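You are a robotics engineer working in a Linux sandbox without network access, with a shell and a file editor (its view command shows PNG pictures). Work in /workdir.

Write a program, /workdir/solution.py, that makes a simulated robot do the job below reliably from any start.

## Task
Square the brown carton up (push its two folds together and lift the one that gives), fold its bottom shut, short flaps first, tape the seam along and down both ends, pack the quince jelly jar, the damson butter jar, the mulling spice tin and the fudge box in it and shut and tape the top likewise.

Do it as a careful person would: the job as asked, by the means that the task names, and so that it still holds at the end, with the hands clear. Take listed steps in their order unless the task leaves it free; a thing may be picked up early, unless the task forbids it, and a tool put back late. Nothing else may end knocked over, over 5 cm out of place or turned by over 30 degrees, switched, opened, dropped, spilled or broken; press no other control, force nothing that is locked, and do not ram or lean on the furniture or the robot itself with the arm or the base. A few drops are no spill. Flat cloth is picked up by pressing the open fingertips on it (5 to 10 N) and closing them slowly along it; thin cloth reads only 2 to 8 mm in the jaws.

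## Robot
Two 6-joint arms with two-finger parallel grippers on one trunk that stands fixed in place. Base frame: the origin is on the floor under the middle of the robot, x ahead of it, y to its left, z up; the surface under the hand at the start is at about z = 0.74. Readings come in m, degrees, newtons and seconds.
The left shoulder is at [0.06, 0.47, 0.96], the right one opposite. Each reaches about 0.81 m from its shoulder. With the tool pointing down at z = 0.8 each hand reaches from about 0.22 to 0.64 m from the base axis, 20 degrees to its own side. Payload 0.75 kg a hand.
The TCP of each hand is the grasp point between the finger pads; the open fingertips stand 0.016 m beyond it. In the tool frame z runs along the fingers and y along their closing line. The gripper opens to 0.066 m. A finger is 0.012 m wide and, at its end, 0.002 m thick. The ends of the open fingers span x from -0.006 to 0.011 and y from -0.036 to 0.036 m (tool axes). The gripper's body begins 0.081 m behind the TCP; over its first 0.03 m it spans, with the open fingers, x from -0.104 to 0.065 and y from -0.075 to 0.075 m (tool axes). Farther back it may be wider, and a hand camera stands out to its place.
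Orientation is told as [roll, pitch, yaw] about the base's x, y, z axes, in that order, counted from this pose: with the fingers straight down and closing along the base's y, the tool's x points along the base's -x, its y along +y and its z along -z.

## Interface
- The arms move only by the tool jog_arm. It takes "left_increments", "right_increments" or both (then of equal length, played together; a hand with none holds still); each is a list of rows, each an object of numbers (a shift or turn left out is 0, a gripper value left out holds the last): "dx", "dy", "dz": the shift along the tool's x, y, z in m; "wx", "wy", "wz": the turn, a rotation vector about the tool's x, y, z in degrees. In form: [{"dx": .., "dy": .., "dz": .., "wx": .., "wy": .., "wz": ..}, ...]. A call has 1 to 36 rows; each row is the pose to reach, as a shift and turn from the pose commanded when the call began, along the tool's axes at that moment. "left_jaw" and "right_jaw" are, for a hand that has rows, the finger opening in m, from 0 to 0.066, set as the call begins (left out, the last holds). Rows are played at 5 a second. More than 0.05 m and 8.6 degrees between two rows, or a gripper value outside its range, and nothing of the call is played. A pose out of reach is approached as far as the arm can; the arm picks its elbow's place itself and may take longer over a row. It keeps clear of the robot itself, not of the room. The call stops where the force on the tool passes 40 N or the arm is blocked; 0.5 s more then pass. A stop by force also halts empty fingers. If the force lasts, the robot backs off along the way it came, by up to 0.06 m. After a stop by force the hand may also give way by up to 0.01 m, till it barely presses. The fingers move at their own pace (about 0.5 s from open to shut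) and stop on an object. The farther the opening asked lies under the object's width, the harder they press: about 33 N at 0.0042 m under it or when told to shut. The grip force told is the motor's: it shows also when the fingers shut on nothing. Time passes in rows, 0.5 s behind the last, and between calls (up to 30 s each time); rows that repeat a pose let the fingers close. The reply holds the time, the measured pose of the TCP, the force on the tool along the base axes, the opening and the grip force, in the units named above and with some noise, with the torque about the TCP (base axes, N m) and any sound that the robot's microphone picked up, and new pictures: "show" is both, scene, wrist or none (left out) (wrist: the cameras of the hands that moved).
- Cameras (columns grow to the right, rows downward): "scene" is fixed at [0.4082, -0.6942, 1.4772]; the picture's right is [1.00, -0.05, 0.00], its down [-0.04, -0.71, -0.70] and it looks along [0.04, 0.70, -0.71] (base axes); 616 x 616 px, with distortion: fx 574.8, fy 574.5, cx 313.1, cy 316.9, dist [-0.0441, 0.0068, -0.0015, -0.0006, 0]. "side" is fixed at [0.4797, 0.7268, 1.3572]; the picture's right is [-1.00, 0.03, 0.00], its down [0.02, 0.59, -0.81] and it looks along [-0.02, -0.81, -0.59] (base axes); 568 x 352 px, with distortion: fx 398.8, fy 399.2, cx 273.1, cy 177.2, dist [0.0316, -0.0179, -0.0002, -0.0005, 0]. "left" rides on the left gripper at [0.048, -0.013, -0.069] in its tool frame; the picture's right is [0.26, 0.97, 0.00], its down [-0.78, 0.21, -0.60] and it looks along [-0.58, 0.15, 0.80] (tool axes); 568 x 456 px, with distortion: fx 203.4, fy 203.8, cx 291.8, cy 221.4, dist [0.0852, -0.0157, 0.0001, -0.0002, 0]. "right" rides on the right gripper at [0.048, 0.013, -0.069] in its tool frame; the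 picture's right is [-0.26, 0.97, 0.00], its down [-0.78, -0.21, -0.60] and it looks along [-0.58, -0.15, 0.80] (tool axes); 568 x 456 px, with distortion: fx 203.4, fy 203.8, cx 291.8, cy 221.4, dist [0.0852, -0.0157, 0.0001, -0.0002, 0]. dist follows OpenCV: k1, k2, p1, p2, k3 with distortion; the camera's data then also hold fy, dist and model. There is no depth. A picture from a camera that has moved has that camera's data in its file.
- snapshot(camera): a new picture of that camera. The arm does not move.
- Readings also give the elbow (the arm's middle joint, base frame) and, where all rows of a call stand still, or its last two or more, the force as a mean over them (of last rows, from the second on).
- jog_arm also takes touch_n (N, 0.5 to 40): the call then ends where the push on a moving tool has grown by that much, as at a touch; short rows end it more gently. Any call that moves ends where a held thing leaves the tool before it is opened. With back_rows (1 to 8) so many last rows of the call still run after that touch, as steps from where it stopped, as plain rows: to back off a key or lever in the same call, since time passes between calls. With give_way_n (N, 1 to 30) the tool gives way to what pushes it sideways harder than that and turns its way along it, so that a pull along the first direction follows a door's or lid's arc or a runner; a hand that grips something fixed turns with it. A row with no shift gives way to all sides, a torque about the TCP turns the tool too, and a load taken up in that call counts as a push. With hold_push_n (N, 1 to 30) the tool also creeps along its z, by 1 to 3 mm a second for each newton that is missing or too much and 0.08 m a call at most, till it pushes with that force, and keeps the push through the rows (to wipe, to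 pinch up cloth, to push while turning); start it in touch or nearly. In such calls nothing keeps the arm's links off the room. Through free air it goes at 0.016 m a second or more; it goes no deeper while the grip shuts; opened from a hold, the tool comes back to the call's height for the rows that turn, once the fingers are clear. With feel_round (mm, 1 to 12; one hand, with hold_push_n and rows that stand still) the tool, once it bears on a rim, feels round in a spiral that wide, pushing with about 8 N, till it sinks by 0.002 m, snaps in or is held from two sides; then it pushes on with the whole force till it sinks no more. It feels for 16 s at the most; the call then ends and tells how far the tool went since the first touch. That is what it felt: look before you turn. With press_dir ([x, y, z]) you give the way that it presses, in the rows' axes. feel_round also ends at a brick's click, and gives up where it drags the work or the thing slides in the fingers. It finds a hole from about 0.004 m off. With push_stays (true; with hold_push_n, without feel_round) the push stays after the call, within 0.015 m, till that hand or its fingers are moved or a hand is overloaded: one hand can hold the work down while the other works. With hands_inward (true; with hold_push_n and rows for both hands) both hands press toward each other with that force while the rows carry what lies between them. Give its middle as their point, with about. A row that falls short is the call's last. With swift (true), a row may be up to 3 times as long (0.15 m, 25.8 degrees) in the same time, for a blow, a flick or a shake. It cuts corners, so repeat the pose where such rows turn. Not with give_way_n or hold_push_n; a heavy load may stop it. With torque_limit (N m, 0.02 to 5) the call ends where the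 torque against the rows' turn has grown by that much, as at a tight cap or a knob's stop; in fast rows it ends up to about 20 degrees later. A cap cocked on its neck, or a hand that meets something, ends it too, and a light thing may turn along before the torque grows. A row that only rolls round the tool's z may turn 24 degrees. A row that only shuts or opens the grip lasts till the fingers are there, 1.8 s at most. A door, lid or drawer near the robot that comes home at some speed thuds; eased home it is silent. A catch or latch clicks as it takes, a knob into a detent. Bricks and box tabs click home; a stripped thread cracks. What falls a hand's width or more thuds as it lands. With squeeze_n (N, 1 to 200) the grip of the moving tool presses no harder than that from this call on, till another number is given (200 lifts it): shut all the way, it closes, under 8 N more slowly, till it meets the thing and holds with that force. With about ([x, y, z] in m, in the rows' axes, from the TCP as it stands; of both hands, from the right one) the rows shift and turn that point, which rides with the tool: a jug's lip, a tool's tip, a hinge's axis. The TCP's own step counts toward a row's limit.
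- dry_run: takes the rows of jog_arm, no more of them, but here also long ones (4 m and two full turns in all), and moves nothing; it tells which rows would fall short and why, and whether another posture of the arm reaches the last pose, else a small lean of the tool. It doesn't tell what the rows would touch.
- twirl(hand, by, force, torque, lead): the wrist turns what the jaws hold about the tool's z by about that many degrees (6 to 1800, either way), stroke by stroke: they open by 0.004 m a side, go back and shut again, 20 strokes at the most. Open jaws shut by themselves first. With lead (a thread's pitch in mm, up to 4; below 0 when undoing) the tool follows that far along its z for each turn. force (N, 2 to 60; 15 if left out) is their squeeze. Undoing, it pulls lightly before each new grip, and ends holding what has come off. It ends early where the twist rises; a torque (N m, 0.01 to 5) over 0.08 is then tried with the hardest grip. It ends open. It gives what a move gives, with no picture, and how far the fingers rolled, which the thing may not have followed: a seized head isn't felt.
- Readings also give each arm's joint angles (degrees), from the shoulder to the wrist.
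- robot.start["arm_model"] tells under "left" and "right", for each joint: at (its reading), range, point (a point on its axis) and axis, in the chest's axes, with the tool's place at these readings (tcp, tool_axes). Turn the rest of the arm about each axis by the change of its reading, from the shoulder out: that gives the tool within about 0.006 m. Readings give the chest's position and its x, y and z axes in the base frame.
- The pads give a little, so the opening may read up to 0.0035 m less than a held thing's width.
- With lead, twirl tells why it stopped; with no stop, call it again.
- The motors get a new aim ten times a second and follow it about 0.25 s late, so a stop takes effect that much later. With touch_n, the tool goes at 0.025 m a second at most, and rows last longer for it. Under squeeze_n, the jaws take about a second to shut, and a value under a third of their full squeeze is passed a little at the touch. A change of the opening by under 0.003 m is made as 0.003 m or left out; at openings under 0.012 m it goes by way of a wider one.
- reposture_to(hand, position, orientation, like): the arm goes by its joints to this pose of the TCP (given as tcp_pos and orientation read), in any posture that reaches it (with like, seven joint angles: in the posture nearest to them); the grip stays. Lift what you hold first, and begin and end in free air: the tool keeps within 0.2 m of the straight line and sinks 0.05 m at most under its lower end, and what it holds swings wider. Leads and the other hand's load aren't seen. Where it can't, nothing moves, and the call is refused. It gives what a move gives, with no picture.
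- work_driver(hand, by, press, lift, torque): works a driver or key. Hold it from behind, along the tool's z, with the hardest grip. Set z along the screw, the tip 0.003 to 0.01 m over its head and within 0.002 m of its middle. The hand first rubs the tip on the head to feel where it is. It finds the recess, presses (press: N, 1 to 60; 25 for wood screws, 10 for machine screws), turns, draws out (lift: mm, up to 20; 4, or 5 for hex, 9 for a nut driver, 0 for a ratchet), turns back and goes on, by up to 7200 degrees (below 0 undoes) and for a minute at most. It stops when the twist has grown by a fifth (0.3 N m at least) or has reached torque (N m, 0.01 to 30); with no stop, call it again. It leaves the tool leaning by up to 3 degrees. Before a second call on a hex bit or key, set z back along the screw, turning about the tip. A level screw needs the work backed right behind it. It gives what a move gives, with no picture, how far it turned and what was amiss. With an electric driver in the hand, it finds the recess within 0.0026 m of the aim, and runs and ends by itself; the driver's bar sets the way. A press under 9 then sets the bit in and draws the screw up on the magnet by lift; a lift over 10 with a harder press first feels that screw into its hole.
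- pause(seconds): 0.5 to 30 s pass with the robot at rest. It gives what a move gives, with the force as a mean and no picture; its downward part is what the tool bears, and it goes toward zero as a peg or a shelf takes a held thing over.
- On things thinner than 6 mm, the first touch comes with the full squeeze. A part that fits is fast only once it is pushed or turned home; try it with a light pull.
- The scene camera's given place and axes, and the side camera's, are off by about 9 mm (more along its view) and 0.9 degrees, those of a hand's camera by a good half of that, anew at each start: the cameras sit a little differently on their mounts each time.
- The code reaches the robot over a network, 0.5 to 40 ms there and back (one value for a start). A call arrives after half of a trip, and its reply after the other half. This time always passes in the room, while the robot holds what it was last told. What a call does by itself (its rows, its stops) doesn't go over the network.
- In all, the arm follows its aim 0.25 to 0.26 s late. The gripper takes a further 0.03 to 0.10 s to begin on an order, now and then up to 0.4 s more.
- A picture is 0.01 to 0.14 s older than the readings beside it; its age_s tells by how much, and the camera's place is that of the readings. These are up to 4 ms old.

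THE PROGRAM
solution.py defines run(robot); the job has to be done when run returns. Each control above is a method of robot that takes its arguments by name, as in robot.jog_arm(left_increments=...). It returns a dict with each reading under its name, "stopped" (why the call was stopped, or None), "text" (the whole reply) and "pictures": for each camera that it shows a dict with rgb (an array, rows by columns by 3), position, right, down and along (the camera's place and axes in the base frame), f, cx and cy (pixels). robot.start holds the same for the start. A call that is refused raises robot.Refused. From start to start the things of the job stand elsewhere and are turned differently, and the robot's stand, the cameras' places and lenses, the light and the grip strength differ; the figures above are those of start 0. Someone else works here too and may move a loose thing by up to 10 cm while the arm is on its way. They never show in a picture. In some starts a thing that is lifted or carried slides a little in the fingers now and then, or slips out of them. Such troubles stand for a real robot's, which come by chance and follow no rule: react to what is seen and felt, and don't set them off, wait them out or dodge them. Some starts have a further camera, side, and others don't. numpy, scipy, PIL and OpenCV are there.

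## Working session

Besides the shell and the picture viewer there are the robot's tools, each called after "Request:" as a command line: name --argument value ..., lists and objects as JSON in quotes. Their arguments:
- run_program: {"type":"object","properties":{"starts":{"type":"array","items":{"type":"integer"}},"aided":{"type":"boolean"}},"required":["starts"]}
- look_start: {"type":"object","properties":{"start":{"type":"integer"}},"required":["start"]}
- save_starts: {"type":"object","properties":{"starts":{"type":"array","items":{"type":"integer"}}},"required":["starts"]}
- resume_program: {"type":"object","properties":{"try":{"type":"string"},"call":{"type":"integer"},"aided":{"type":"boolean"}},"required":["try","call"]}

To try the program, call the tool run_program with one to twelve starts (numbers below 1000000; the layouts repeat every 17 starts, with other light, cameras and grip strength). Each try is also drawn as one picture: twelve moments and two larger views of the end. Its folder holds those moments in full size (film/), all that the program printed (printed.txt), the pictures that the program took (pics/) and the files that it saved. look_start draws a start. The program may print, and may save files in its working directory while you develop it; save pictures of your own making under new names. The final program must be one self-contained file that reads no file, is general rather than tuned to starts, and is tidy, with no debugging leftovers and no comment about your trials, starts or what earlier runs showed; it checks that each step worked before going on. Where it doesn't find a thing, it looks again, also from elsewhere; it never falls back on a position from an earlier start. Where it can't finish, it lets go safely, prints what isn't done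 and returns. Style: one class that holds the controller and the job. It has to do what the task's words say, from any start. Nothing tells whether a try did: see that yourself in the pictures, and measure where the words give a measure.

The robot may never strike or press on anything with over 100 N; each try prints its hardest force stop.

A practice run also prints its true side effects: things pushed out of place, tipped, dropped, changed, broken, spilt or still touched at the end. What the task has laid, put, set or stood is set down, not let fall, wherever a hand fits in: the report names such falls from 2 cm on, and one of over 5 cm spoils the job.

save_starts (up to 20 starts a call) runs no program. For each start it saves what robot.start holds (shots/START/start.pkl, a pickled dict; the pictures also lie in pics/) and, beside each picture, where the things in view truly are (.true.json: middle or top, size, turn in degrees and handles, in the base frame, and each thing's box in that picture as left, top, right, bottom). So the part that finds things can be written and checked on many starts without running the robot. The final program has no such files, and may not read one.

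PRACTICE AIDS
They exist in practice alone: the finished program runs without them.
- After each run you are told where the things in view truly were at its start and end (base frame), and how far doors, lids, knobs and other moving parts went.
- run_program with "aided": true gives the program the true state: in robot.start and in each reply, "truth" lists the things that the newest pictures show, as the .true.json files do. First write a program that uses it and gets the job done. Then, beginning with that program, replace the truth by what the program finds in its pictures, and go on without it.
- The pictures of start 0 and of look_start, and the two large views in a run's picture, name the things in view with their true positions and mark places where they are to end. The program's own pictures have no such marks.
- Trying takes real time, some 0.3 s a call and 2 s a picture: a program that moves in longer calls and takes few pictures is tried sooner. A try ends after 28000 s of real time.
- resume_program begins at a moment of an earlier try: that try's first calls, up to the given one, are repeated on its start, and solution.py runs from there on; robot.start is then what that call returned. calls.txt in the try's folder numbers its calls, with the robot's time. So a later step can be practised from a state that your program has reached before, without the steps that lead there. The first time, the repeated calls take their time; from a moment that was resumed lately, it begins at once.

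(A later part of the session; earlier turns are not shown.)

View /tmp/all_scene.png

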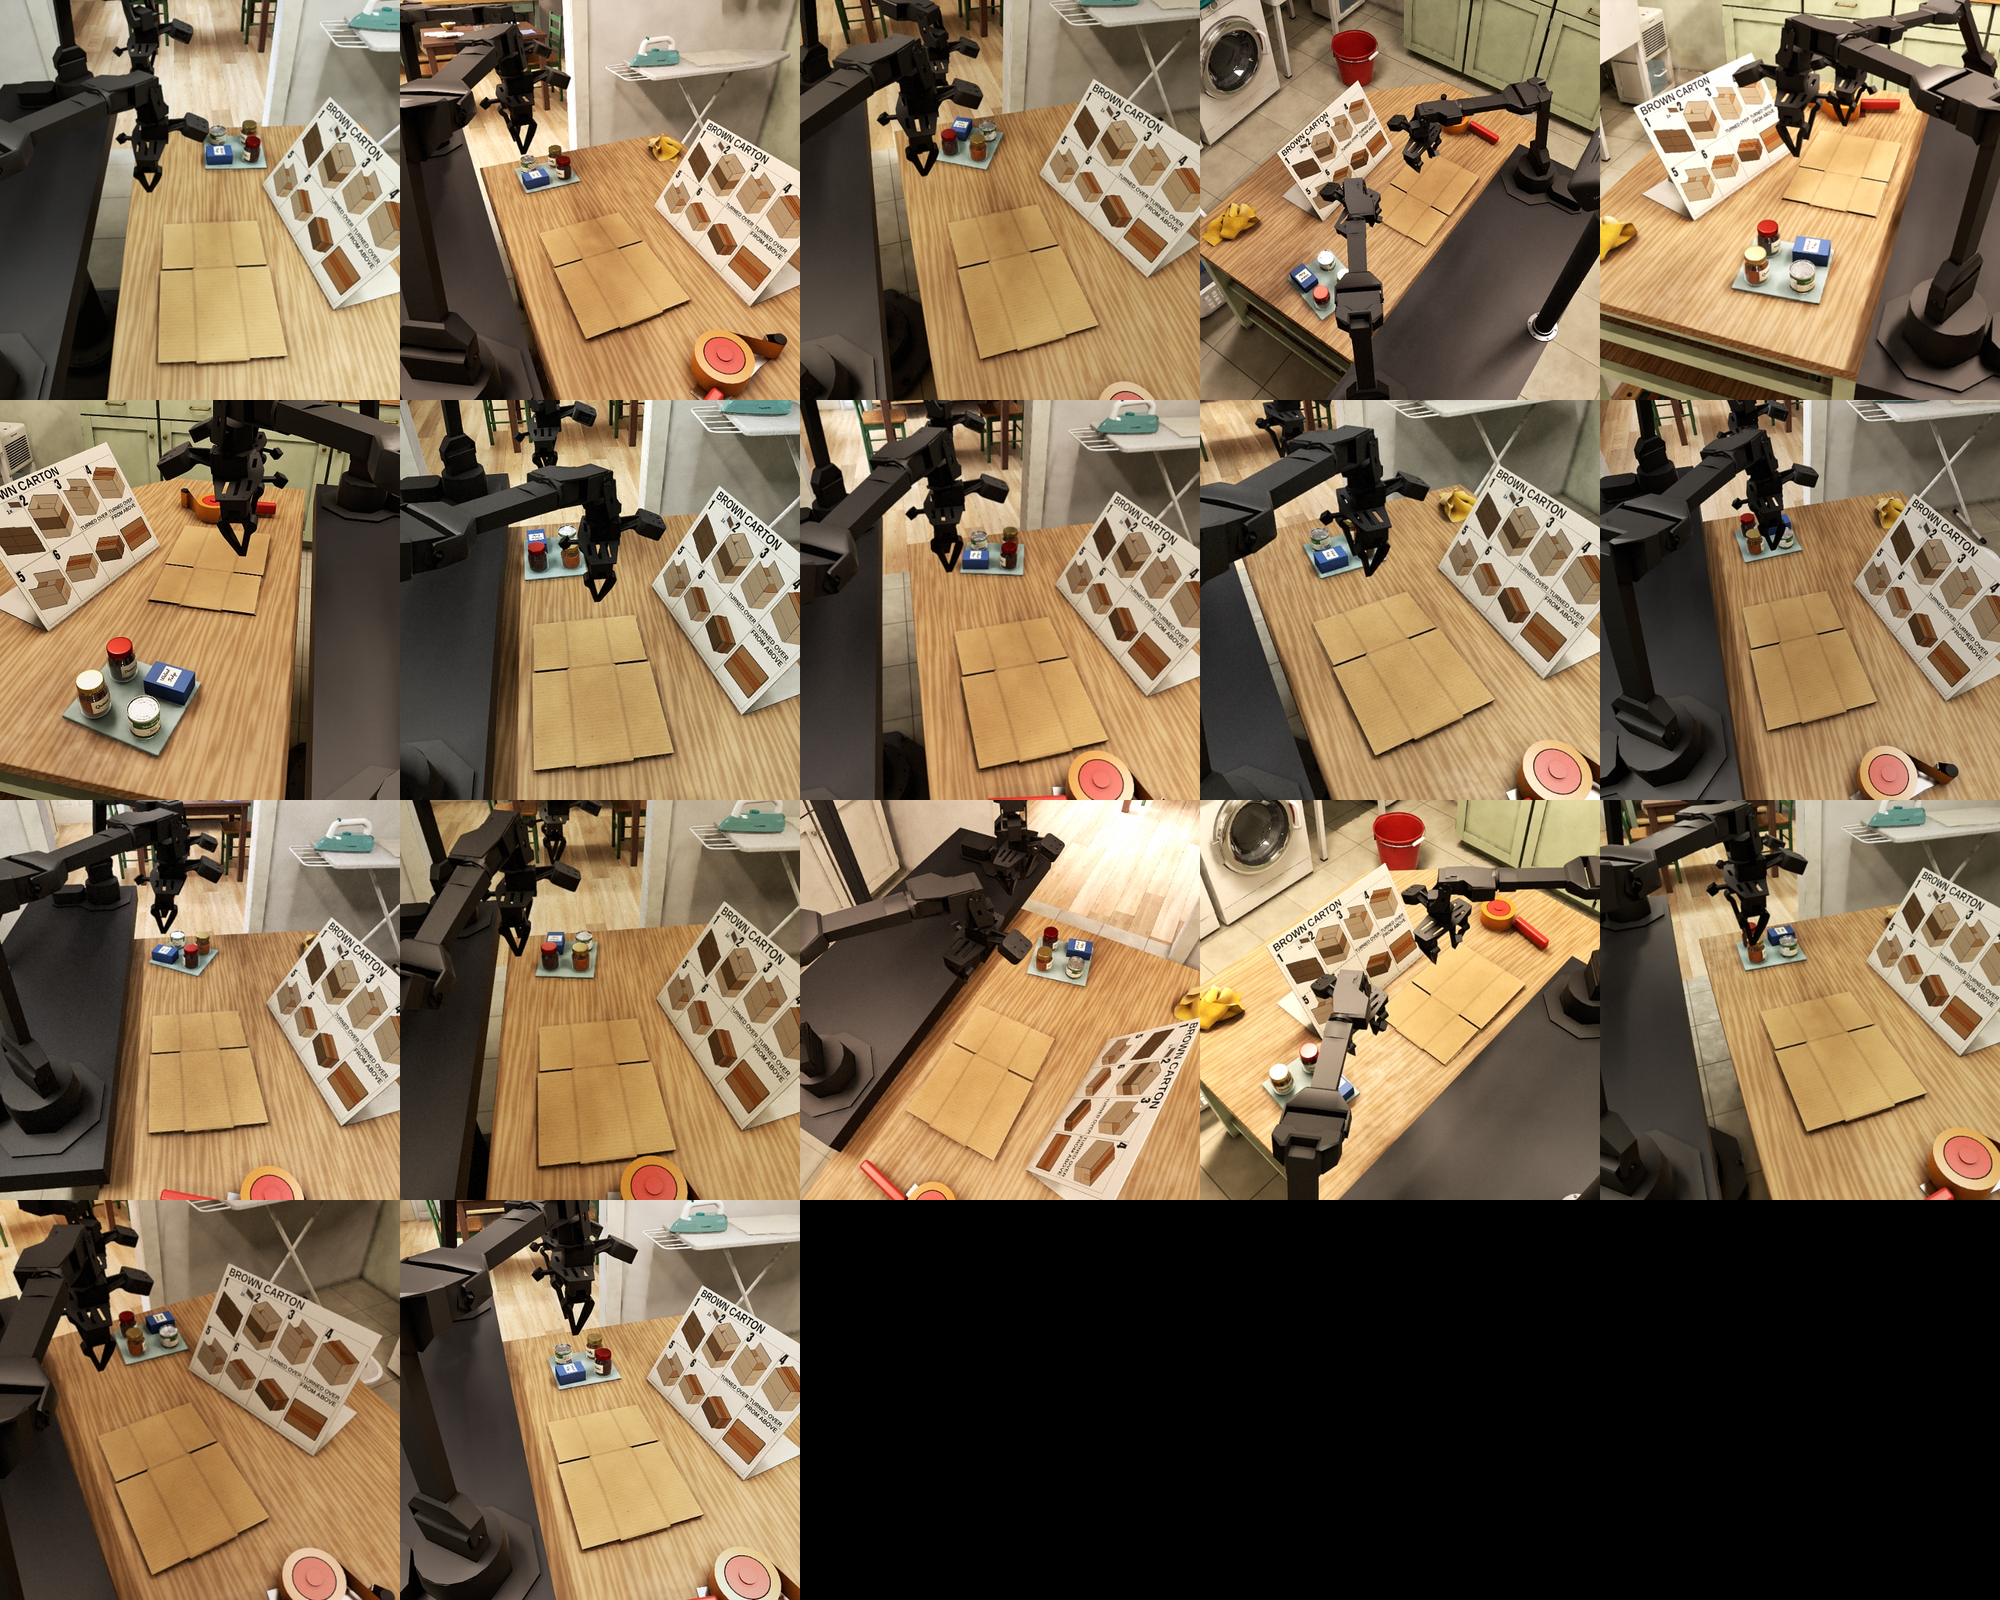

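View /tmp/all_side.png

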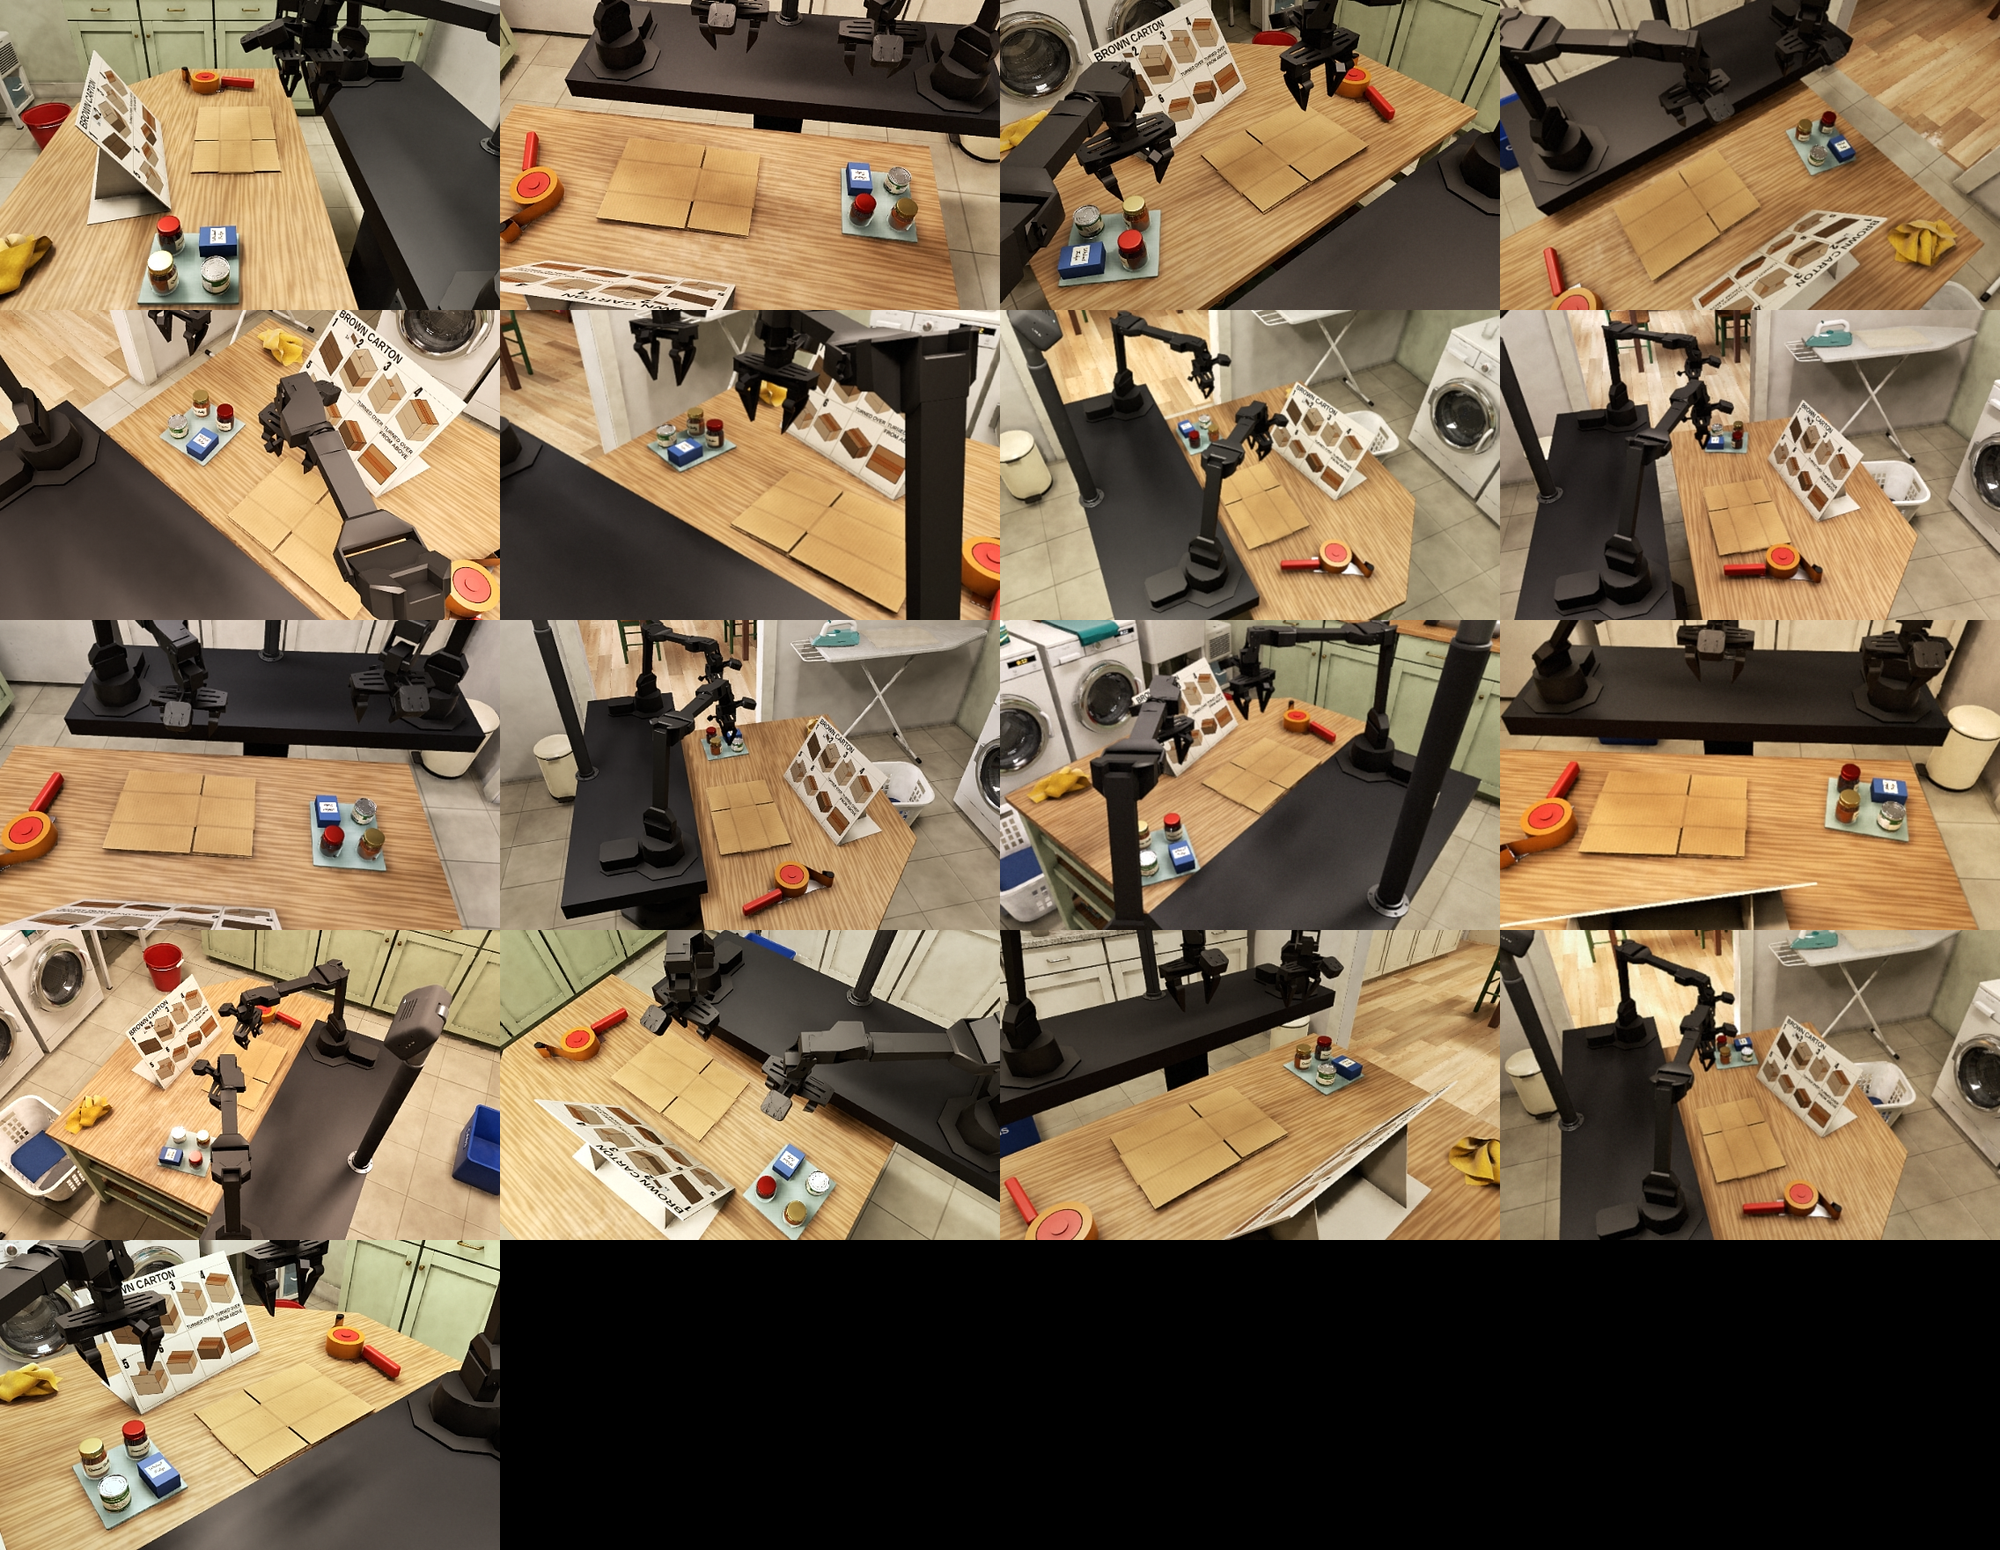

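```bash
mkdir -p /workdir/dev && cd /workdir/dev && cat > lib0.py <<'EOF'
import numpy as np, json, pickle, os, time
from scipy.spatial.transform import Rotation as Rot
np.set_printoptions(precision=4, suppress=True, linewidth=200)
R0=np.diag([-1.,1,-1])
def rpy(r,p,y): return Rot.from_euler('xyz',[r,p,y],degrees=True).as_matrix()@R0
def torpy(R): return Rot.from_matrix(R@R0).as_euler('xyz',degrees=True)
def rv(v): return Rot.from_rotvec(np.asarray(v,float),degrees=True).as_matrix()
def torv(R): return Rot.from_matrix(R).as_rotvec(degrees=True)
def V(*a): return np.array(a,float)
def unit(v): v=np.asarray(v,float); return v/np.linalg.norm(v)
def frame(z,y):
    z=unit(z); y=np.asarray(y,float); y=unit(y-z*(y@z)); return np.stack([np.cross(y,z),y,z],1)
H=('left','right')
class B:
    def __init__(s,robot,cmd=None):
        s.r=robot; s.last=robot.start; s.n=0
        s.cmd={h:s.pose(h) for h in H}
        if cmd: s.cmd={h:(np.array(cmd[h][0]),np.array(cmd[h][1])) for h in H}
        s.log=[]
    def pose(s,h): return np.array(s.last[h+'_tcp_pos'],float),rpy(*s.last[h+'_orientation'])
    def rep(s,tag=''):
        L=s.last
        print(f"[{s.n}] {tag} t={L['time']} stopped={L.get('stopped')}")
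        for h in H:
            p,R=s.pose(h); cp,cR=s.cmd[h]
            print(f"   {h[0]} p={p} o={L[h+'_orientation']} err={np.round((p-cp)*1000,1)} er={np.round(torv(R@cR.T),1)} F={L[h+'_wrist_force']} w={L[h+'_grip_width']} g={L[h+'_grasp_force']} q={L[h+'_joint angles']}")
        for l in L['text'].split('\n'):
            if not l.startswith(('left_','right_','time','chest')): print('   >',l)
    def path(s,h,wps,step,ang):
        p,R=s.cmd[h]; out=[]
        for q,Q in wps:
            q=np.array(q,float); w=torv(R.T@Q)
            n=max(1,int(np.ceil(max(np.linalg.norm(q-p)/step,np.linalg.norm(w)/ang))))
            out+=[(p+(q-p)*i/n,R@rv(w*i/n)) for i in range(1,n+1)]
            p,R=q,Q
        return out
    def go(s,left=None,right=None,step=0.03,ang=7,hold=0,tag='',raw=False,**kw):
        P={}
        for h,w in (('left',left),('right',right)):
            if w is None: continue
            if isinstance(w,tuple): w=[w]
            P[h]=list(w) if raw else s.path(h,w,step,ang)
        n=max(len(v) for v in P.values())+hold
        for h in P: P[h]+= [P[h][-1]]*(n-len(P[h]))
        show=kw.pop('show',None)
        for i in range(0,n,36):
            a=dict(kw)
            for h in P:
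                p,R=s.cmd[h]; rows=[]
                for q,Q in P[h][i:i+36]:
                    d=R.T@(q-p); w=torv(R.T@Q)
                    rows.append(dict(zip(('dx','dy','dz','wx','wy','wz'),map(float,[*d,*w]))))
                a[h+'_increments']=rows
            if show and i+36>=n: a['show']=show
            s.last=s.r.jog_arm(**a); s.n+=1
            for h in P: s.cmd[h]=P[h][i:i+36][-1]
            s.rep(tag)
            s.log.append(({h:s.cmd[h] for h in H},{k:v for k,v in s.last.items() if k not in('pictures',)}))
            if s.last.get('stopped'):
                for h in P: s.cmd[h]=s.pose(h)
                return False
        return True
    def snap(s,c):
        r=s.r.snapshot(camera=c); s.n+=1
        if 'truth' in r: s.truth=r['truth']
        return r
    def done(s):
        json.dump({h:[s.cmd[h][0].tolist(),s.cmd[h][1].tolist()] for h in H},open('cmd.json','w'))
        pickle.dump(s.log,open('log.pkl','wb'))
EOF
cat > e1.py <<'EOF'
def run(robot):
    b=B(robot)
    print(os.getcwd(), os.path.exists('/workdir/dev/lib0.py'))
    print([k for k in robot.start.keys()])
    b.go(left=(V(.35,.2,1.06),rpy(0,0,0)),right=(V(.45,-.62,1.0),rpy(0,20,0)),show='wrist')
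    print(b.last.get('truth'))
    print(b.last['text'])
    b.go(right=(V(.45,-.68,.92),rpy(0,35,0)),show='wrist')
    b.go(right=(V(.45,-.3,1.05),rpy(0,0,0)))
    b.go(right=(V(.55,-.2,.98),rpy(0,-15,0)),show='wrist')
    b.done()
EOF
cat lib0.py e1.py > ../solution.py
```

```text
(no output)
```

Request:
run_program --starts '[0]' --aided true

```text
start 0: the program ran to its end; ended at 11 s after 4 calls; force stops 0; side effects: none; picture: runs/002_start0/film.png
truly, at the start (base frame, m): brown carton middle [0.47, -0.14, 0.742], turned -90.0 degrees; quince jelly jar middle [0.616, 0.315, 0.784], turned -86.0 degrees; brown carton inside top [0.425, -0.14, 0.818], turned -90.0 degrees; damson butter jar middle [0.614, 0.225, 0.784], turned -86.0 degrees; mulling spice tin middle [0.516, 0.318, 0.773], turned -100.0 degrees; fudge box middle [0.514, 0.228, 0.766], turned -89.0 degrees; brown carton left bottom flap middle [0.385, -0.105, 0.748], turned to 0.0 degrees (shut 90.0, open 0.0); brown carton front bottom flap middle [0.381, -0.14, 0.742], turned to 0.0 degrees (shut 90.0, open 0.0); brown carton left wall middle [0.47, -0.105, 0.748], turned to 2.0 degrees (shut 90.0, open 0.0); brown carton back bottom flap middle [0.381, -0.29, 0.751], turned to 0.0 degrees (shut 90.0, open 0.0); brown carton left top flap middle [0.555, -0.105, 0.748], turned to 0.0 degrees (shut 90.0, open 0.0); brown carton front top flap middle [0.559, -0.14, 0.742], turned to 0.0 degrees (shut 90.0, open 0.0); brown carton back wall middle [0.47, -0.29, 0.751], turned to 178.0 degrees (shut 90.0, open 0.0); brown carton right bottom flap middle [0.385, -0.325, 0.744], turned to -0.0 degrees (shut 90.0, open 0.0); brown carton right wall middle [0.47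, -0.325, 0.744], turned to 2.0 degrees (shut 90.0, open 0.0); brown carton back top flap middle [0.559, -0.29, 0.751], turned to 0.0 degrees (shut 90.0, open 0.0)
truly, at the end (base frame, m): brown carton middle [0.47, -0.14, 0.742], turned -90.0 degrees; quince jelly jar middle [0.616, 0.315, 0.784], turned -86.0 degrees; brown carton inside top [0.425, -0.14, 0.818], turned -90.0 degrees; damson butter jar middle [0.614, 0.225, 0.784], turned -86.0 degrees; mulling spice tin middle [0.516, 0.318, 0.773], turned -100.0 degrees; fudge box middle [0.514, 0.228, 0.766], turned -89.0 degrees; brown carton back top flap middle [0.559, -0.29, 0.751], turned to 0.0 degrees (shut 90.0, open 0.0); brown carton front top flap middle [0.559, -0.14, 0.742], turned to 0.0 degrees (shut 90.0, open 0.0); brown carton left top flap middle [0.555, -0.105, 0.748], turned to 0.0 degrees (shut 90.0, open 0.0); brown carton back wall middle [0.47, -0.29, 0.751], turned to 178.0 degrees (shut 90.0, open 0.0); brown carton right top flap middle [0.555, -0.325, 0.744], turned to -0.0 degrees (shut 90.0, open 0.0); brown carton left wall middle [0.47, -0.105, 0.748], turned to 2.0 degrees (shut 90.0, open 0.0); brown carton right wall middle [0.47, -0.325, 0.744], turned to 2.0 degrees (shut 90.0, open 0.0); carton leaflet middle [0.77, -0.075, 0.873], turned -78.0 degrees; brown carton back bottom flap middle [0.381, -0.29, 0.751], turned to 0.0 degrees (shut 90.0, open 0.0); brown carton front bottom flap middle [0.381, -0.14, 0.742], turned to 0.0 degrees (shut 90.0, open 0.0)
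truly, parts that move: brown carton left bottom flap turns from 90 (shut) to 0 (open) degrees: 0 at the start, 0 to 0 on the way, 0 at the end; brown carton front bottom flap turns from 90 (shut) to 0 (open) degrees: 0 at the start, 0 to 0 on the way, 0 at the end; brown carton left wall turns from 90 (shut) to 0 (open) degrees: 2 at the start, 2 to 2 on the way, 2 at the end; brown carton back bottom flap turns from 90 (shut) to 0 (open) degrees: 0 at the start, 0 to 0 on the way, 0 at the end; brown carton left top flap turns from 90 (shut) to 0 (open) degrees: 0 at the start, 0 to 0 on the way, 0 at the end; brown carton front top flap turns from 90 (shut) to 0 (open) degrees: 0 at the start, 0 to 0 on the way, 0 at the end; brown carton back wall turns from 90 (shut) to 0 (open) degrees: 178 at the start, 178 to 178 on the way, 178 at the end; brown carton right bottom flap turns from 90 (shut) to 0 (open) degrees: -0 at the start, -0 to -0 on the way, -0 at the end
centre': [0.385, -0.105, 0.748], 'handles': [[0.355, -0.129, 0.749]], 'moves': 'turns', 'axis': [0.0, -1.0, 0.03], 'pivot': [0.423, -0.105, 0.748], 'now': 0.0, 'shut_open': [90.0, 0.0]}, {'name': 'brown carton left wall', 'centre': [0.47, -0.105, 0.748], 'moves': 'turns', 'axis': [-1.0, 0.0, 0.0], 'pivot': [0.47, -0.18, 0.749], 'now': 2.0, 'shut_open': [90.0, 0.0]}]
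time: 4.2
left_tcp_pos: [0.3512, 0.1972, 1.0537]
left_orientation: [0.6, 0.7, 0.0]
left_wrist_force: [9.6, -10.1, 4.2]
left_ft_torque: [0.22, 0.1, 0.02]
left_grip_width: 0.0661
left_grasp_force: 0.0
left_joint angles: [43.1, 8.3, 0.0, 80.7, 0.1, 92.0, 43.1]
left_elbow: [0.135, 0.4002, 1.248]
right_tcp_pos: [0.4472, -0.6166, 0.9961]
right_orientation: [1.3, 19.6, 0.6]
right_wrist_force: [-15.6, 6.1, -4.6]
right_ft_torque: [0.04, -0.26, -0.01]
right_grip_width: 0.0661
right_grasp_force: 0.1
right_joint angles: [-18.3, 24.7, 0.0, 69.8, -5.2, 104.5, -19.2]
right_elbow: [0.2299, -0.5259, 1.2081]
left joints allow a turn about the tool's z of: [210.0, -130.0]
right joints allow a turn about the tool's z of: [190.0, -150.0]
chest position: [-0.0001, -0.0001, 0.9598]
chest axes: [[1.0, 0.0, 0.0], [0.0, 1.0, 0.0], [0.0, 0.0, 1.0]]
[2]  t=5.5 stopped=None
   l p=[0.3511 0.1974 1.0537] o=[0.6, 0.7, 0.1] err=[ 1.1 -2.6 -6.3] er=[0.6 0.7 0.1] F=[9.5, -9.7, 3.5] w=0.0661 g=0.1 q=[43.1, 8.3, 0.0, 80.7, 0.1, 92.0, 43.1]
   r p=[ 0.4486 -0.675   0.9147] o=[1.8, 34.5, 1.2] err=[-1.4  5.  -5.3] er=[ 1.5 -0.5  0.2] F=[-18.5, 8.5, -1.6] w=0.0661 g=0.0 q=[-22.6, 43.4, 0.0, 57.7, -12.4, 111.2, -24.5]
   > right joints allow a turn about the tool's z of: [200.0, -150.0]
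[3]  t=8.9 stopped=None
   l p=[0.351  0.1979 1.0536] o=[0.6, 0.7, 0.1] err=[ 1.  -2.1 -6.4] er=[0.6 0.7 0.1] F=[8.1, -7.9, 2.8] w=0.0661 g=0.0 q=[43.0, 8.2, 0.0, 80.8, 0.1, 91.9, 43.1]
   r p=[ 0.4485 -0.3018  1.0381] o=[0.1, 1.9, -0.1] err=[ -1.5  -1.8 -11.9] er=[ 0.1  1.9 -0.1] F=[-1.6, -0.9, -5.3] w=0.0661 g=0.0 q=[23.0, 13.8, 0.0, 76.1, 0.9, 91.8, 23.1]
   > right joints allow a turn about the tool's z of: [150.0, -190.0]
[4]  t=10.6 stopped=None
   l p=[0.351  0.198  1.0537] o=[0.6, 0.7, 0.1] err=[ 1.  -2.  -6.3] er=[0.6 0.7 0.1] F=[7.5, -8.0, 2.2] w=0.0661 g=0.1 q=[43.0, 8.2, 0.0, 80.8, 0.1, 91.9, 43.1]
   r p=[ 0.5485 -0.2044  0.9839] o=[0.5, -14.2, -0.4] err=[-1.5 -4.4  3.9] er=[ 0.5  0.8 -0.3] F=[-14.9, -9.7, -3.0] w=0.0661 g=0.0 q=[31.0, 32.8, 0.0, 57.6, -7.1, 77.3, 32.1]
   > right joints allow a turn about the tool's z of: [140.0, -200.0]
```

```bash
cd /workdir/runs/002_start0; ls -R . | head -50; cat calls.txt | cut -c1-300; head -c 1500 printed.txt; python3 -c "
from PIL import Image
import glob
fs=sorted(glob.glob('pics/*.png')); print(fs)
fs=[f for f in fs if not '000' in f]
M=Image.new('RGB',(568*2*3//2,456*2*3//2))
for i,f in enumerate(fs[:4]): M.paste(Image.open(f).resize((852,684),Image.LANCZOS),(852*(i%2),684*(i//2)))
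M.save('/tmp/m.png')
"
```

```text
.:
calls.txt
cmd.json
film
film.png
log.pkl
pics
printed.txt
solution.py

./film:
00_0s.png
01_0s.png
02_6s.png
03_6s.png
04_6s.png
05_6s.png
06_11s.png
07_11s.png
08_11s.png
09_11s.png
10_11s.png
11_11s.png

./pics:
000_left.json
000_left.png
000_right.json
000_right.png
000_scene.json
000_scene.png
000_side.json
000_side.png
001_left.json
001_left.png
001_right.json
001_right.png
002_right.json
002_right.png
005_right.json
005_right.png
1 4.2 s jog_arm
2 5.5 s jog_arm
3 8.9 s jog_arm
4 10.6 s jog_arm
/workdir/runs/002_start0 True
['stopped', 'text', 'time', 'left_tcp_pos', 'left_orientation', 'left_wrist_force', 'left_ft_torque', 'left_grip_width', 'left_grasp_force', 'left_joint angles', 'left_elbow', 'right_tcp_pos', 'right_orientation', 'right_wrist_force', 'right_ft_torque', 'right_grip_width', 'right_grasp_force', 'right_joint angles', 'right_elbow', 'chest position', 'chest axes', 'truth', 'pictures', 'arm_model']
[1]  t=4.2 stopped=None
   l p=[0.3512 0.1972 1.0537] o=[0.6, 0.7, 0.0] err=[ 1.2 -2.8 -6.3] er=[ 0.6  0.7 -0. ] F=[9.6, -10.1, 4.2] w=0.0661 g=0.0 q=[43.1, 8.3, 0.0, 80.7, 0.1, 92.0, 43.1]
   r p=[ 0.4472 -0.6166  0.9961] o=[1.3, 19.6, 0.6] err=[-2.8  3.4 -3.9] er=[ 1.2 -0.4  0.2] F=[-15.6, 6.1, -4.6] w=0.0661 g=0.1 q=[-18.3, 24.7, 0.0, 69.8, -5.2, 104.5, -19.2]
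   > left joints allow a turn about the tool's z of: [210.0, -130.0]
   > right joints allow a turn about the tool's z of: [190.0, -150.0]
[{'name': 'brown carton', 'centre': [0.47, -0.14, 0.742], 'size': [0.22, 0.101, 0.004], 'yaw': -90.0, 'tilt': 0, 'foot_top_z': [0.74, 0.743]}, {'name': 'quince jelly jar', 'centre': [0.616, 0.315, 0.784], 'size': [0.054, 0.054, 0.072], 'yaw': -86.0, 'tilt': 0, 'foot_top_z': [0.748, 0.82]}, {'name': 'brown carton inside', 'top': [0.425, -0.14, 0.818], 'size': [0.208, 0.138], 'yaw': -90.0}, {'name': 'damson butter jar', 'centre': [0.614, 0.225, 0.784], 'size': [0.054, 0.054, 0.072], 'yaw': -86.0, 'tilt': 0, 'foot_top_z': [0.748, 0.82]}, {'name': 'mulling spice ti['pics/000_left.png', 'pics/000_right.png', 'pics/000_scene.png', 'pics/000_side.png', 'pics/001_left.png', 'pics/001_right.png', 'pics/002_right.png', 'pics/005_right.png']
```

View /tmp/m.png

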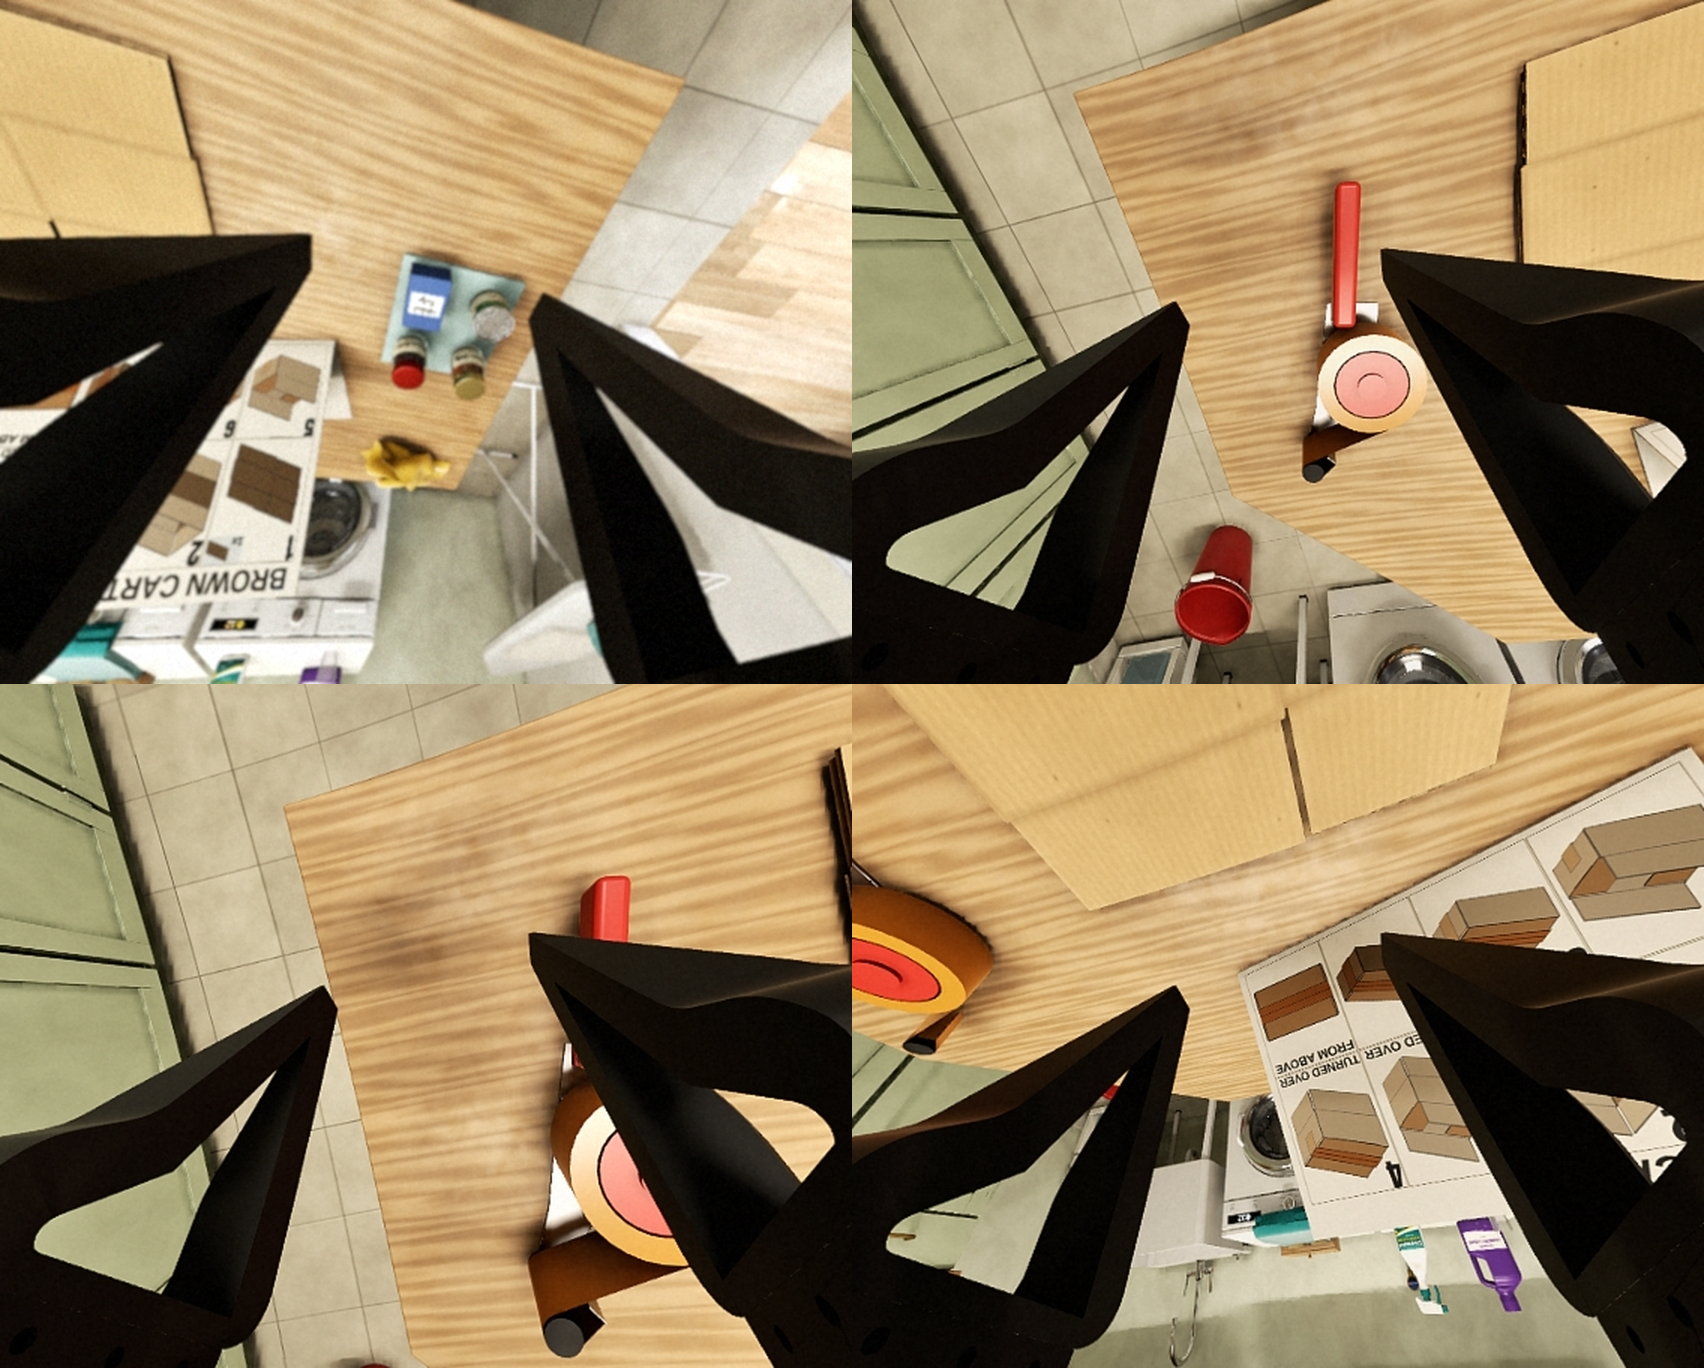

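```bash
cd /workdir; cat > dev/e2.py <<'EOF'
def lookat(c,t,h='right',up=(0,0,1)):
    # tool pose so that camera at c looks at t
    sg=1 if h=='right' else -1
    Ct=np.array([[-.26*sg,.97,0],[-.78,-.21*sg,-.6],[-.58,-.15*sg,.8]]).T
    u,_,vt=np.linalg.svd(Ct); Ct=u@vt
    a=unit(V(*t)-V(*c)); d=unit(V(*up)-a*(V(*up)@a)); r=np.cross(d,a)
    C=np.stack([r,d,a],1)@rv([-20,0,0])
    R=C@Ct.T
    return V(*c)-R@V(.048,.013*sg,-.069),R
def run(robot):
    b=B(robot)
    g=V(.56,-.63,.77)
    b.go(right=(V(.45,-.55,1.0),rpy(0,0,0)),left=(V(.5,.2,1.0),rpy(0,0,0)))
    b.go(left=lookat((.5,-.02,1.0),(.76,-.05,.87),'left'),show='wrist')
    b.go(right=(V(.60,-.62,.86),rpy(0,10,0)),show='wrist')
    b.go(right=(V(.60,-.55,.86),rpy(0,0,-45)))
    b.go(right=(V(.57,-.55,.80),rpy(0,0,-90)),show='wrist')
    b.go(right=(V(.57,-.55,.90),rpy(0,0,-90)))
    b.go(right=(V(.57,-.74,.90),rpy(0,0,0)))
    b.go(right=(V(.57,-.74,.90),rpy(0,0,80)))
    b.go(right=(V(.58,-.73,.79),rpy(0,0,80)),show='wrist')
    b.go(right=(V(.52,-.72,.775),rpy(0,0,90)),show='wrist')
    b.go(right=(V(.62,-.70,.775),rpy(0,0,110)),show='wrist')
    b.done()
EOF
cat dev/lib0.py dev/e2.py > solution.py
cat > dev/mont.py <<'EOF'
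import sys,glob,os
from PIL import Image, ImageDraw
def mont(fs,out='/tmp/m.png',n=None,w=None):
    n=n or (1 if len(fs)==1 else 2 if len(fs)<=4 else 3 if len(fs)<=9 else 4)
    w=w or min(1500//n,900)
    ims=[Image.open(f).convert('RGB') for f in fs]
    ims=[im.resize((w,int(im.height*w/im.width)),Image.LANCZOS) for im in ims]
    rows=[ims[i:i+n] for i in range(0,len(ims),n)]
    M=Image.new('RGB',(w*n,sum(max(i.height for i in r) for r in rows))); y=0;k=0
    for r in rows:
        for j,im in enumerate(r):
            d=ImageDraw.Draw(im); d.rectangle((0,0,150,12),fill=0); d.text((2,0),os.path.basename(fs[k]),fill=(255,255,0)); k+=1
            M.paste(im,(j*w,y))
        y+=max(i.height for i in r)
    M.save(out)
if __name__=='__main__':
    a=sys.argv[1:]; n=w=None
    if a and a[0].startswith('n='): n=int(a.pop(0)[2:])
    if a and a[0].startswith('w='): w=int(a.pop(0)[2:])
    if not a or not a[0].endswith('.png'):
        d=sorted(glob.glob('/workdir/runs/*'),key=os.path.getmtime)[-1]
        fs=[f for f in sorted(glob.glob(d+'/pics/*.png')) if not os.path.basename(f).startswith('000')]
        if a: fs=[f for f in fs if any(x in os.path.basename(f) for x in a)]
    else: fs=a
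    print(len(fs)); mont(fs,n=n,w=w)
EOF
```

```text
(no output)
```

Request:
run_program --starts '[0]'

```text
start 0: the program ran to its end; ended at 23 s after 11 calls; force stops 0; side effects: none; picture: runs/003_start0/film.png
truly, at the start (base frame, m): brown carton middle [0.47, -0.14, 0.742], turned -90.0 degrees; quince jelly jar middle [0.616, 0.315, 0.784], turned -86.0 degrees; brown carton inside top [0.425, -0.14, 0.818], turned -90.0 degrees; damson butter jar middle [0.614, 0.225, 0.784], turned -86.0 degrees; mulling spice tin middle [0.516, 0.318, 0.773], turned -100.0 degrees; fudge box middle [0.514, 0.228, 0.766], turned -89.0 degrees; brown carton left bottom flap middle [0.385, -0.105, 0.748], turned to 0.0 degrees (shut 90.0, open 0.0); brown carton front bottom flap middle [0.381, -0.14, 0.742], turned to 0.0 degrees (shut 90.0, open 0.0); brown carton left wall middle [0.47, -0.105, 0.748], turned to 2.0 degrees (shut 90.0, open 0.0); brown carton back bottom flap middle [0.381, -0.29, 0.751], turned to 0.0 degrees (shut 90.0, open 0.0); brown carton left top flap middle [0.555, -0.105, 0.748], turned to 0.0 degrees (shut 90.0, open 0.0); brown carton front top flap middle [0.559, -0.14, 0.742], turned to 0.0 degrees (shut 90.0, open 0.0); brown carton back wall middle [0.47, -0.29, 0.751], turned to 178.0 degrees (shut 90.0, open 0.0); brown carton right bottom flap middle [0.385, -0.325, 0.744], turned to -0.0 degrees (shut 90.0, open 0.0); brown carton right wall middle [0.47, -0.325, 0.744], turned to 2.0 degrees (shut 90.0, open 0.0); brown carton back top flap middle [0.559, -0.29, 0.751], turned to 0.0 degrees (shut 90.0, open 0.0)
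truly, at the end (base frame, m): brown carton middle [0.47, -0.14, 0.742], turned -90.0 degrees; quince jelly jar middle [0.616, 0.315, 0.784], turned -86.0 degrees; brown carton inside top [0.425, -0.14, 0.818], turned -90.0 degrees; damson butter jar middle [0.614, 0.225, 0.784], turned -86.0 degrees; mulling spice tin middle [0.516, 0.318, 0.773], turned -100.0 degrees; fudge box middle [0.514, 0.228, 0.766], turned -89.0 degrees; red tape gun middle [0.534, -0.571, 0.769], turned -14.0 degrees; brown carton left top flap middle [0.555, -0.105, 0.748], turned to 0.0 degrees (shut 90.0, open 0.0); carton leaflet middle [0.77, -0.075, 0.873], turned -78.0 degrees; brown carton left wall middle [0.47, -0.105, 0.748], turned to 2.0 degrees (shut 90.0, open 0.0); brown carton front top flap middle [0.559, -0.14, 0.742], turned to 0.0 degrees (shut 90.0, open 0.0); preserves board middle [0.565, 0.272, 0.744], turned -92.0 degrees; brown carton left bottom flap middle [0.385, -0.105, 0.748], turned to 0.0 degrees (shut 90.0, open 0.0); brown carton front bottom flap middle [0.381, -0.14, 0.742], turned to 0.0 degrees (shut 90.0, open 0.0); brown carton right top flap middle [0.555, -0.325, 0.744], turned to -0.0 degrees (shut 90.0, open 0.0); brown carton right wall middle [0.47, -0.325, 0.744], turned to 2.0 degrees (shut 90.0, open 0.0)
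truly, parts that move: brown carton left bottom flap turns from 90 (shut) to 0 (open) degrees: 0 at the start, 0 to 0 on the way, 0 at the end; brown carton front bottom flap turns from 90 (shut) to 0 (open) degrees: 0 at the start, 0 to 0 on the way, 0 at the end; brown carton left wall turns from 90 (shut) to 0 (open) degrees: 2 at the start, 2 to 2 on the way, 2 at the end; brown carton back bottom flap turns from 90 (shut) to 0 (open) degrees: 0 at the start, 0 to 0 on the way, 0 at the end; brown carton left top flap turns from 90 (shut) to 0 (open) degrees: 0 at the start, 0 to 0 on the way, 0 at the end; brown carton front top flap turns from 90 (shut) to 0 (open) degrees: 0 at the start, 0 to 0 on the way, 0 at the end; brown carton back wall turns from 90 (shut) to 0 (open) degrees: 178 at the start, 178 to 178 on the way, 178 at the end; brown carton right bottom flap turns from 90 (shut) to 0 (open) degrees: -0 at the start, -0 to -0 on the way, -0 at the end
0 q=[-9.0, 38.4, 0.0, 67.7, 1.1, 76.4, 80.4]
   > right joints allow a turn about the tool's z of: [90.0, -250.0]
[7]  t=16.3 stopped=None
   l p=[0.5526 0.0561 0.9953] o=[5.7, -29.0, -14.3] err=[-31.2  85.4   6.2] er=[-1.7 17.5  7.6] F=[-4.5, 5.4, 0.7] w=0.0661 g=0.2 q=[46.1, 57.1, 0.0, 14.1, -19.9, 86.6, 30.5]
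   r p=[ 0.5702 -0.7353  0.893 ] o=[1.5, -0.1, -0.4] err=[ 0.2  4.7 -7. ] er=[ 1.5 -0.1 -0.4] F=[-18.9, 10.6, -2.0] w=0.0661 g=0.1 q=[-27.9, 53.8, 0.0, 35.4, 1.3, 91.4, -27.6]
   > right joints allow a turn about the tool's z of: [200.0, -140.0]
[8]  t=19.3 stopped=None
   l p=[0.5525 0.0559 0.9954] o=[5.7, -29.1, -14.3] err=[-31.3  85.2   6.3] er=[-1.7 17.5  7.6] F=[-3.8, 4.1, 1.7] w=0.0661 g=0.0 q=[46.1, 57.2, 0.0, 14.0, -19.9, 86.7, 30.5]
   r p=[ 0.5698 -0.7359  0.8924] o=[0.4, -1.6, 79.6] err=[-0.2  4.1 -7.6] er=[ 1.6  0.1 -0.4] F=[-16.5, 9.0, -1.3] w=0.0661 g=0.0 q=[-28.0, 54.3, 0.0, 34.8, 1.3, 91.9, -107.7]
   > right joints allow a turn about the tool's z of: [280.0, -60.0]
[9]  t=20.6 stopped=None
   l p=[0.5525 0.0559 0.9953] o=[5.7, -29.1, -14.3] err=[-31.3  85.2   6.2] er=[-1.7 17.5  7.6] F=[-2.8, 4.0, 1.5] w=0.0661 g=0.1 q=[46.1, 57.2, 0.0, 14.0, -19.9, 86.7, 30.5]
   r p=[ 0.5794 -0.7254  0.7875] o=[0.2, -1.5, 80.0] err=[-0.6  4.6 -2.5] er=[ 1.5 -0.1  0. ] F=[-4.9, 1.7, 2.8] w=0.0661 g=0.1 q=[-26.7, 60.0, 0.0, 43.7, 1.3, 76.9, -107.0]
   > right joints allow a turn about the tool's z of: [280.0, -60.0]
[10]  t=21.8 stopped=None
   l p=[0.5525 0.0558 0.9952] o=[5.7, -29.0, -14.3] err=[-31.3  85.1   6.1] er=[-1.7 17.5  7.6] F=[-2.6, 3.7, 1.2] w=0.0661 g=0.1 q=[46.1, 57.2, 0.0, 14.0, -19.9, 86.7, 30.5]
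   r p=[ 0.52   -0.7114  0.7575] o=[0.9, -2.1, 89.7] err=[  0.    8.6 -17.5] er=[ 2.1  0.9 -0.3] F=[17.4, -7.7, -3.3] w=0.0661 g=0.1 q=[-28.2, 49.6, 0.0, 71.0, 1.6, 61.2, -118.8]
   > right joints allow a turn about the tool's z of: [290.0, -50.0]
[11]  t=23.1 stopped=None
   l p=[0.5524 0.0558 0.9951] o=[5.7, -29.0, -14.3] err=[-31.4  85.1   6. ] er=[-1.7 17.5  7.6] F=[-2.5, 2.9, -0.1] w=0.0661 g=0.0 q=[46.1, 57.2, 0.0, 14.0, -19.9, 86.7, 30.5]
   r p=[ 0.6134 -0.6953  0.7702] o=[-0.3, -1.4, 108.7] err=[-6.6  4.7 -4.8] er=[ 1.4  0.2 -1.3] F=[-23.1, 9.2, 2.6] w=0.0661 g=0.0 q=[-22.6, 70.1, 0.0, 26.8, 1.2, 83.8, -131.4]
   > right hand out of reach, approached as far as the arm can: row 4 (row 4: joint 2 at its end (1 is at the shoulder); short by 0.007 m and 1.0 degrees)
   > right joints allow a turn about the tool's z of: [300.0, -40.0]
```

```bash
cd /workdir; python3 dev/mont.py
```

```text
6
```

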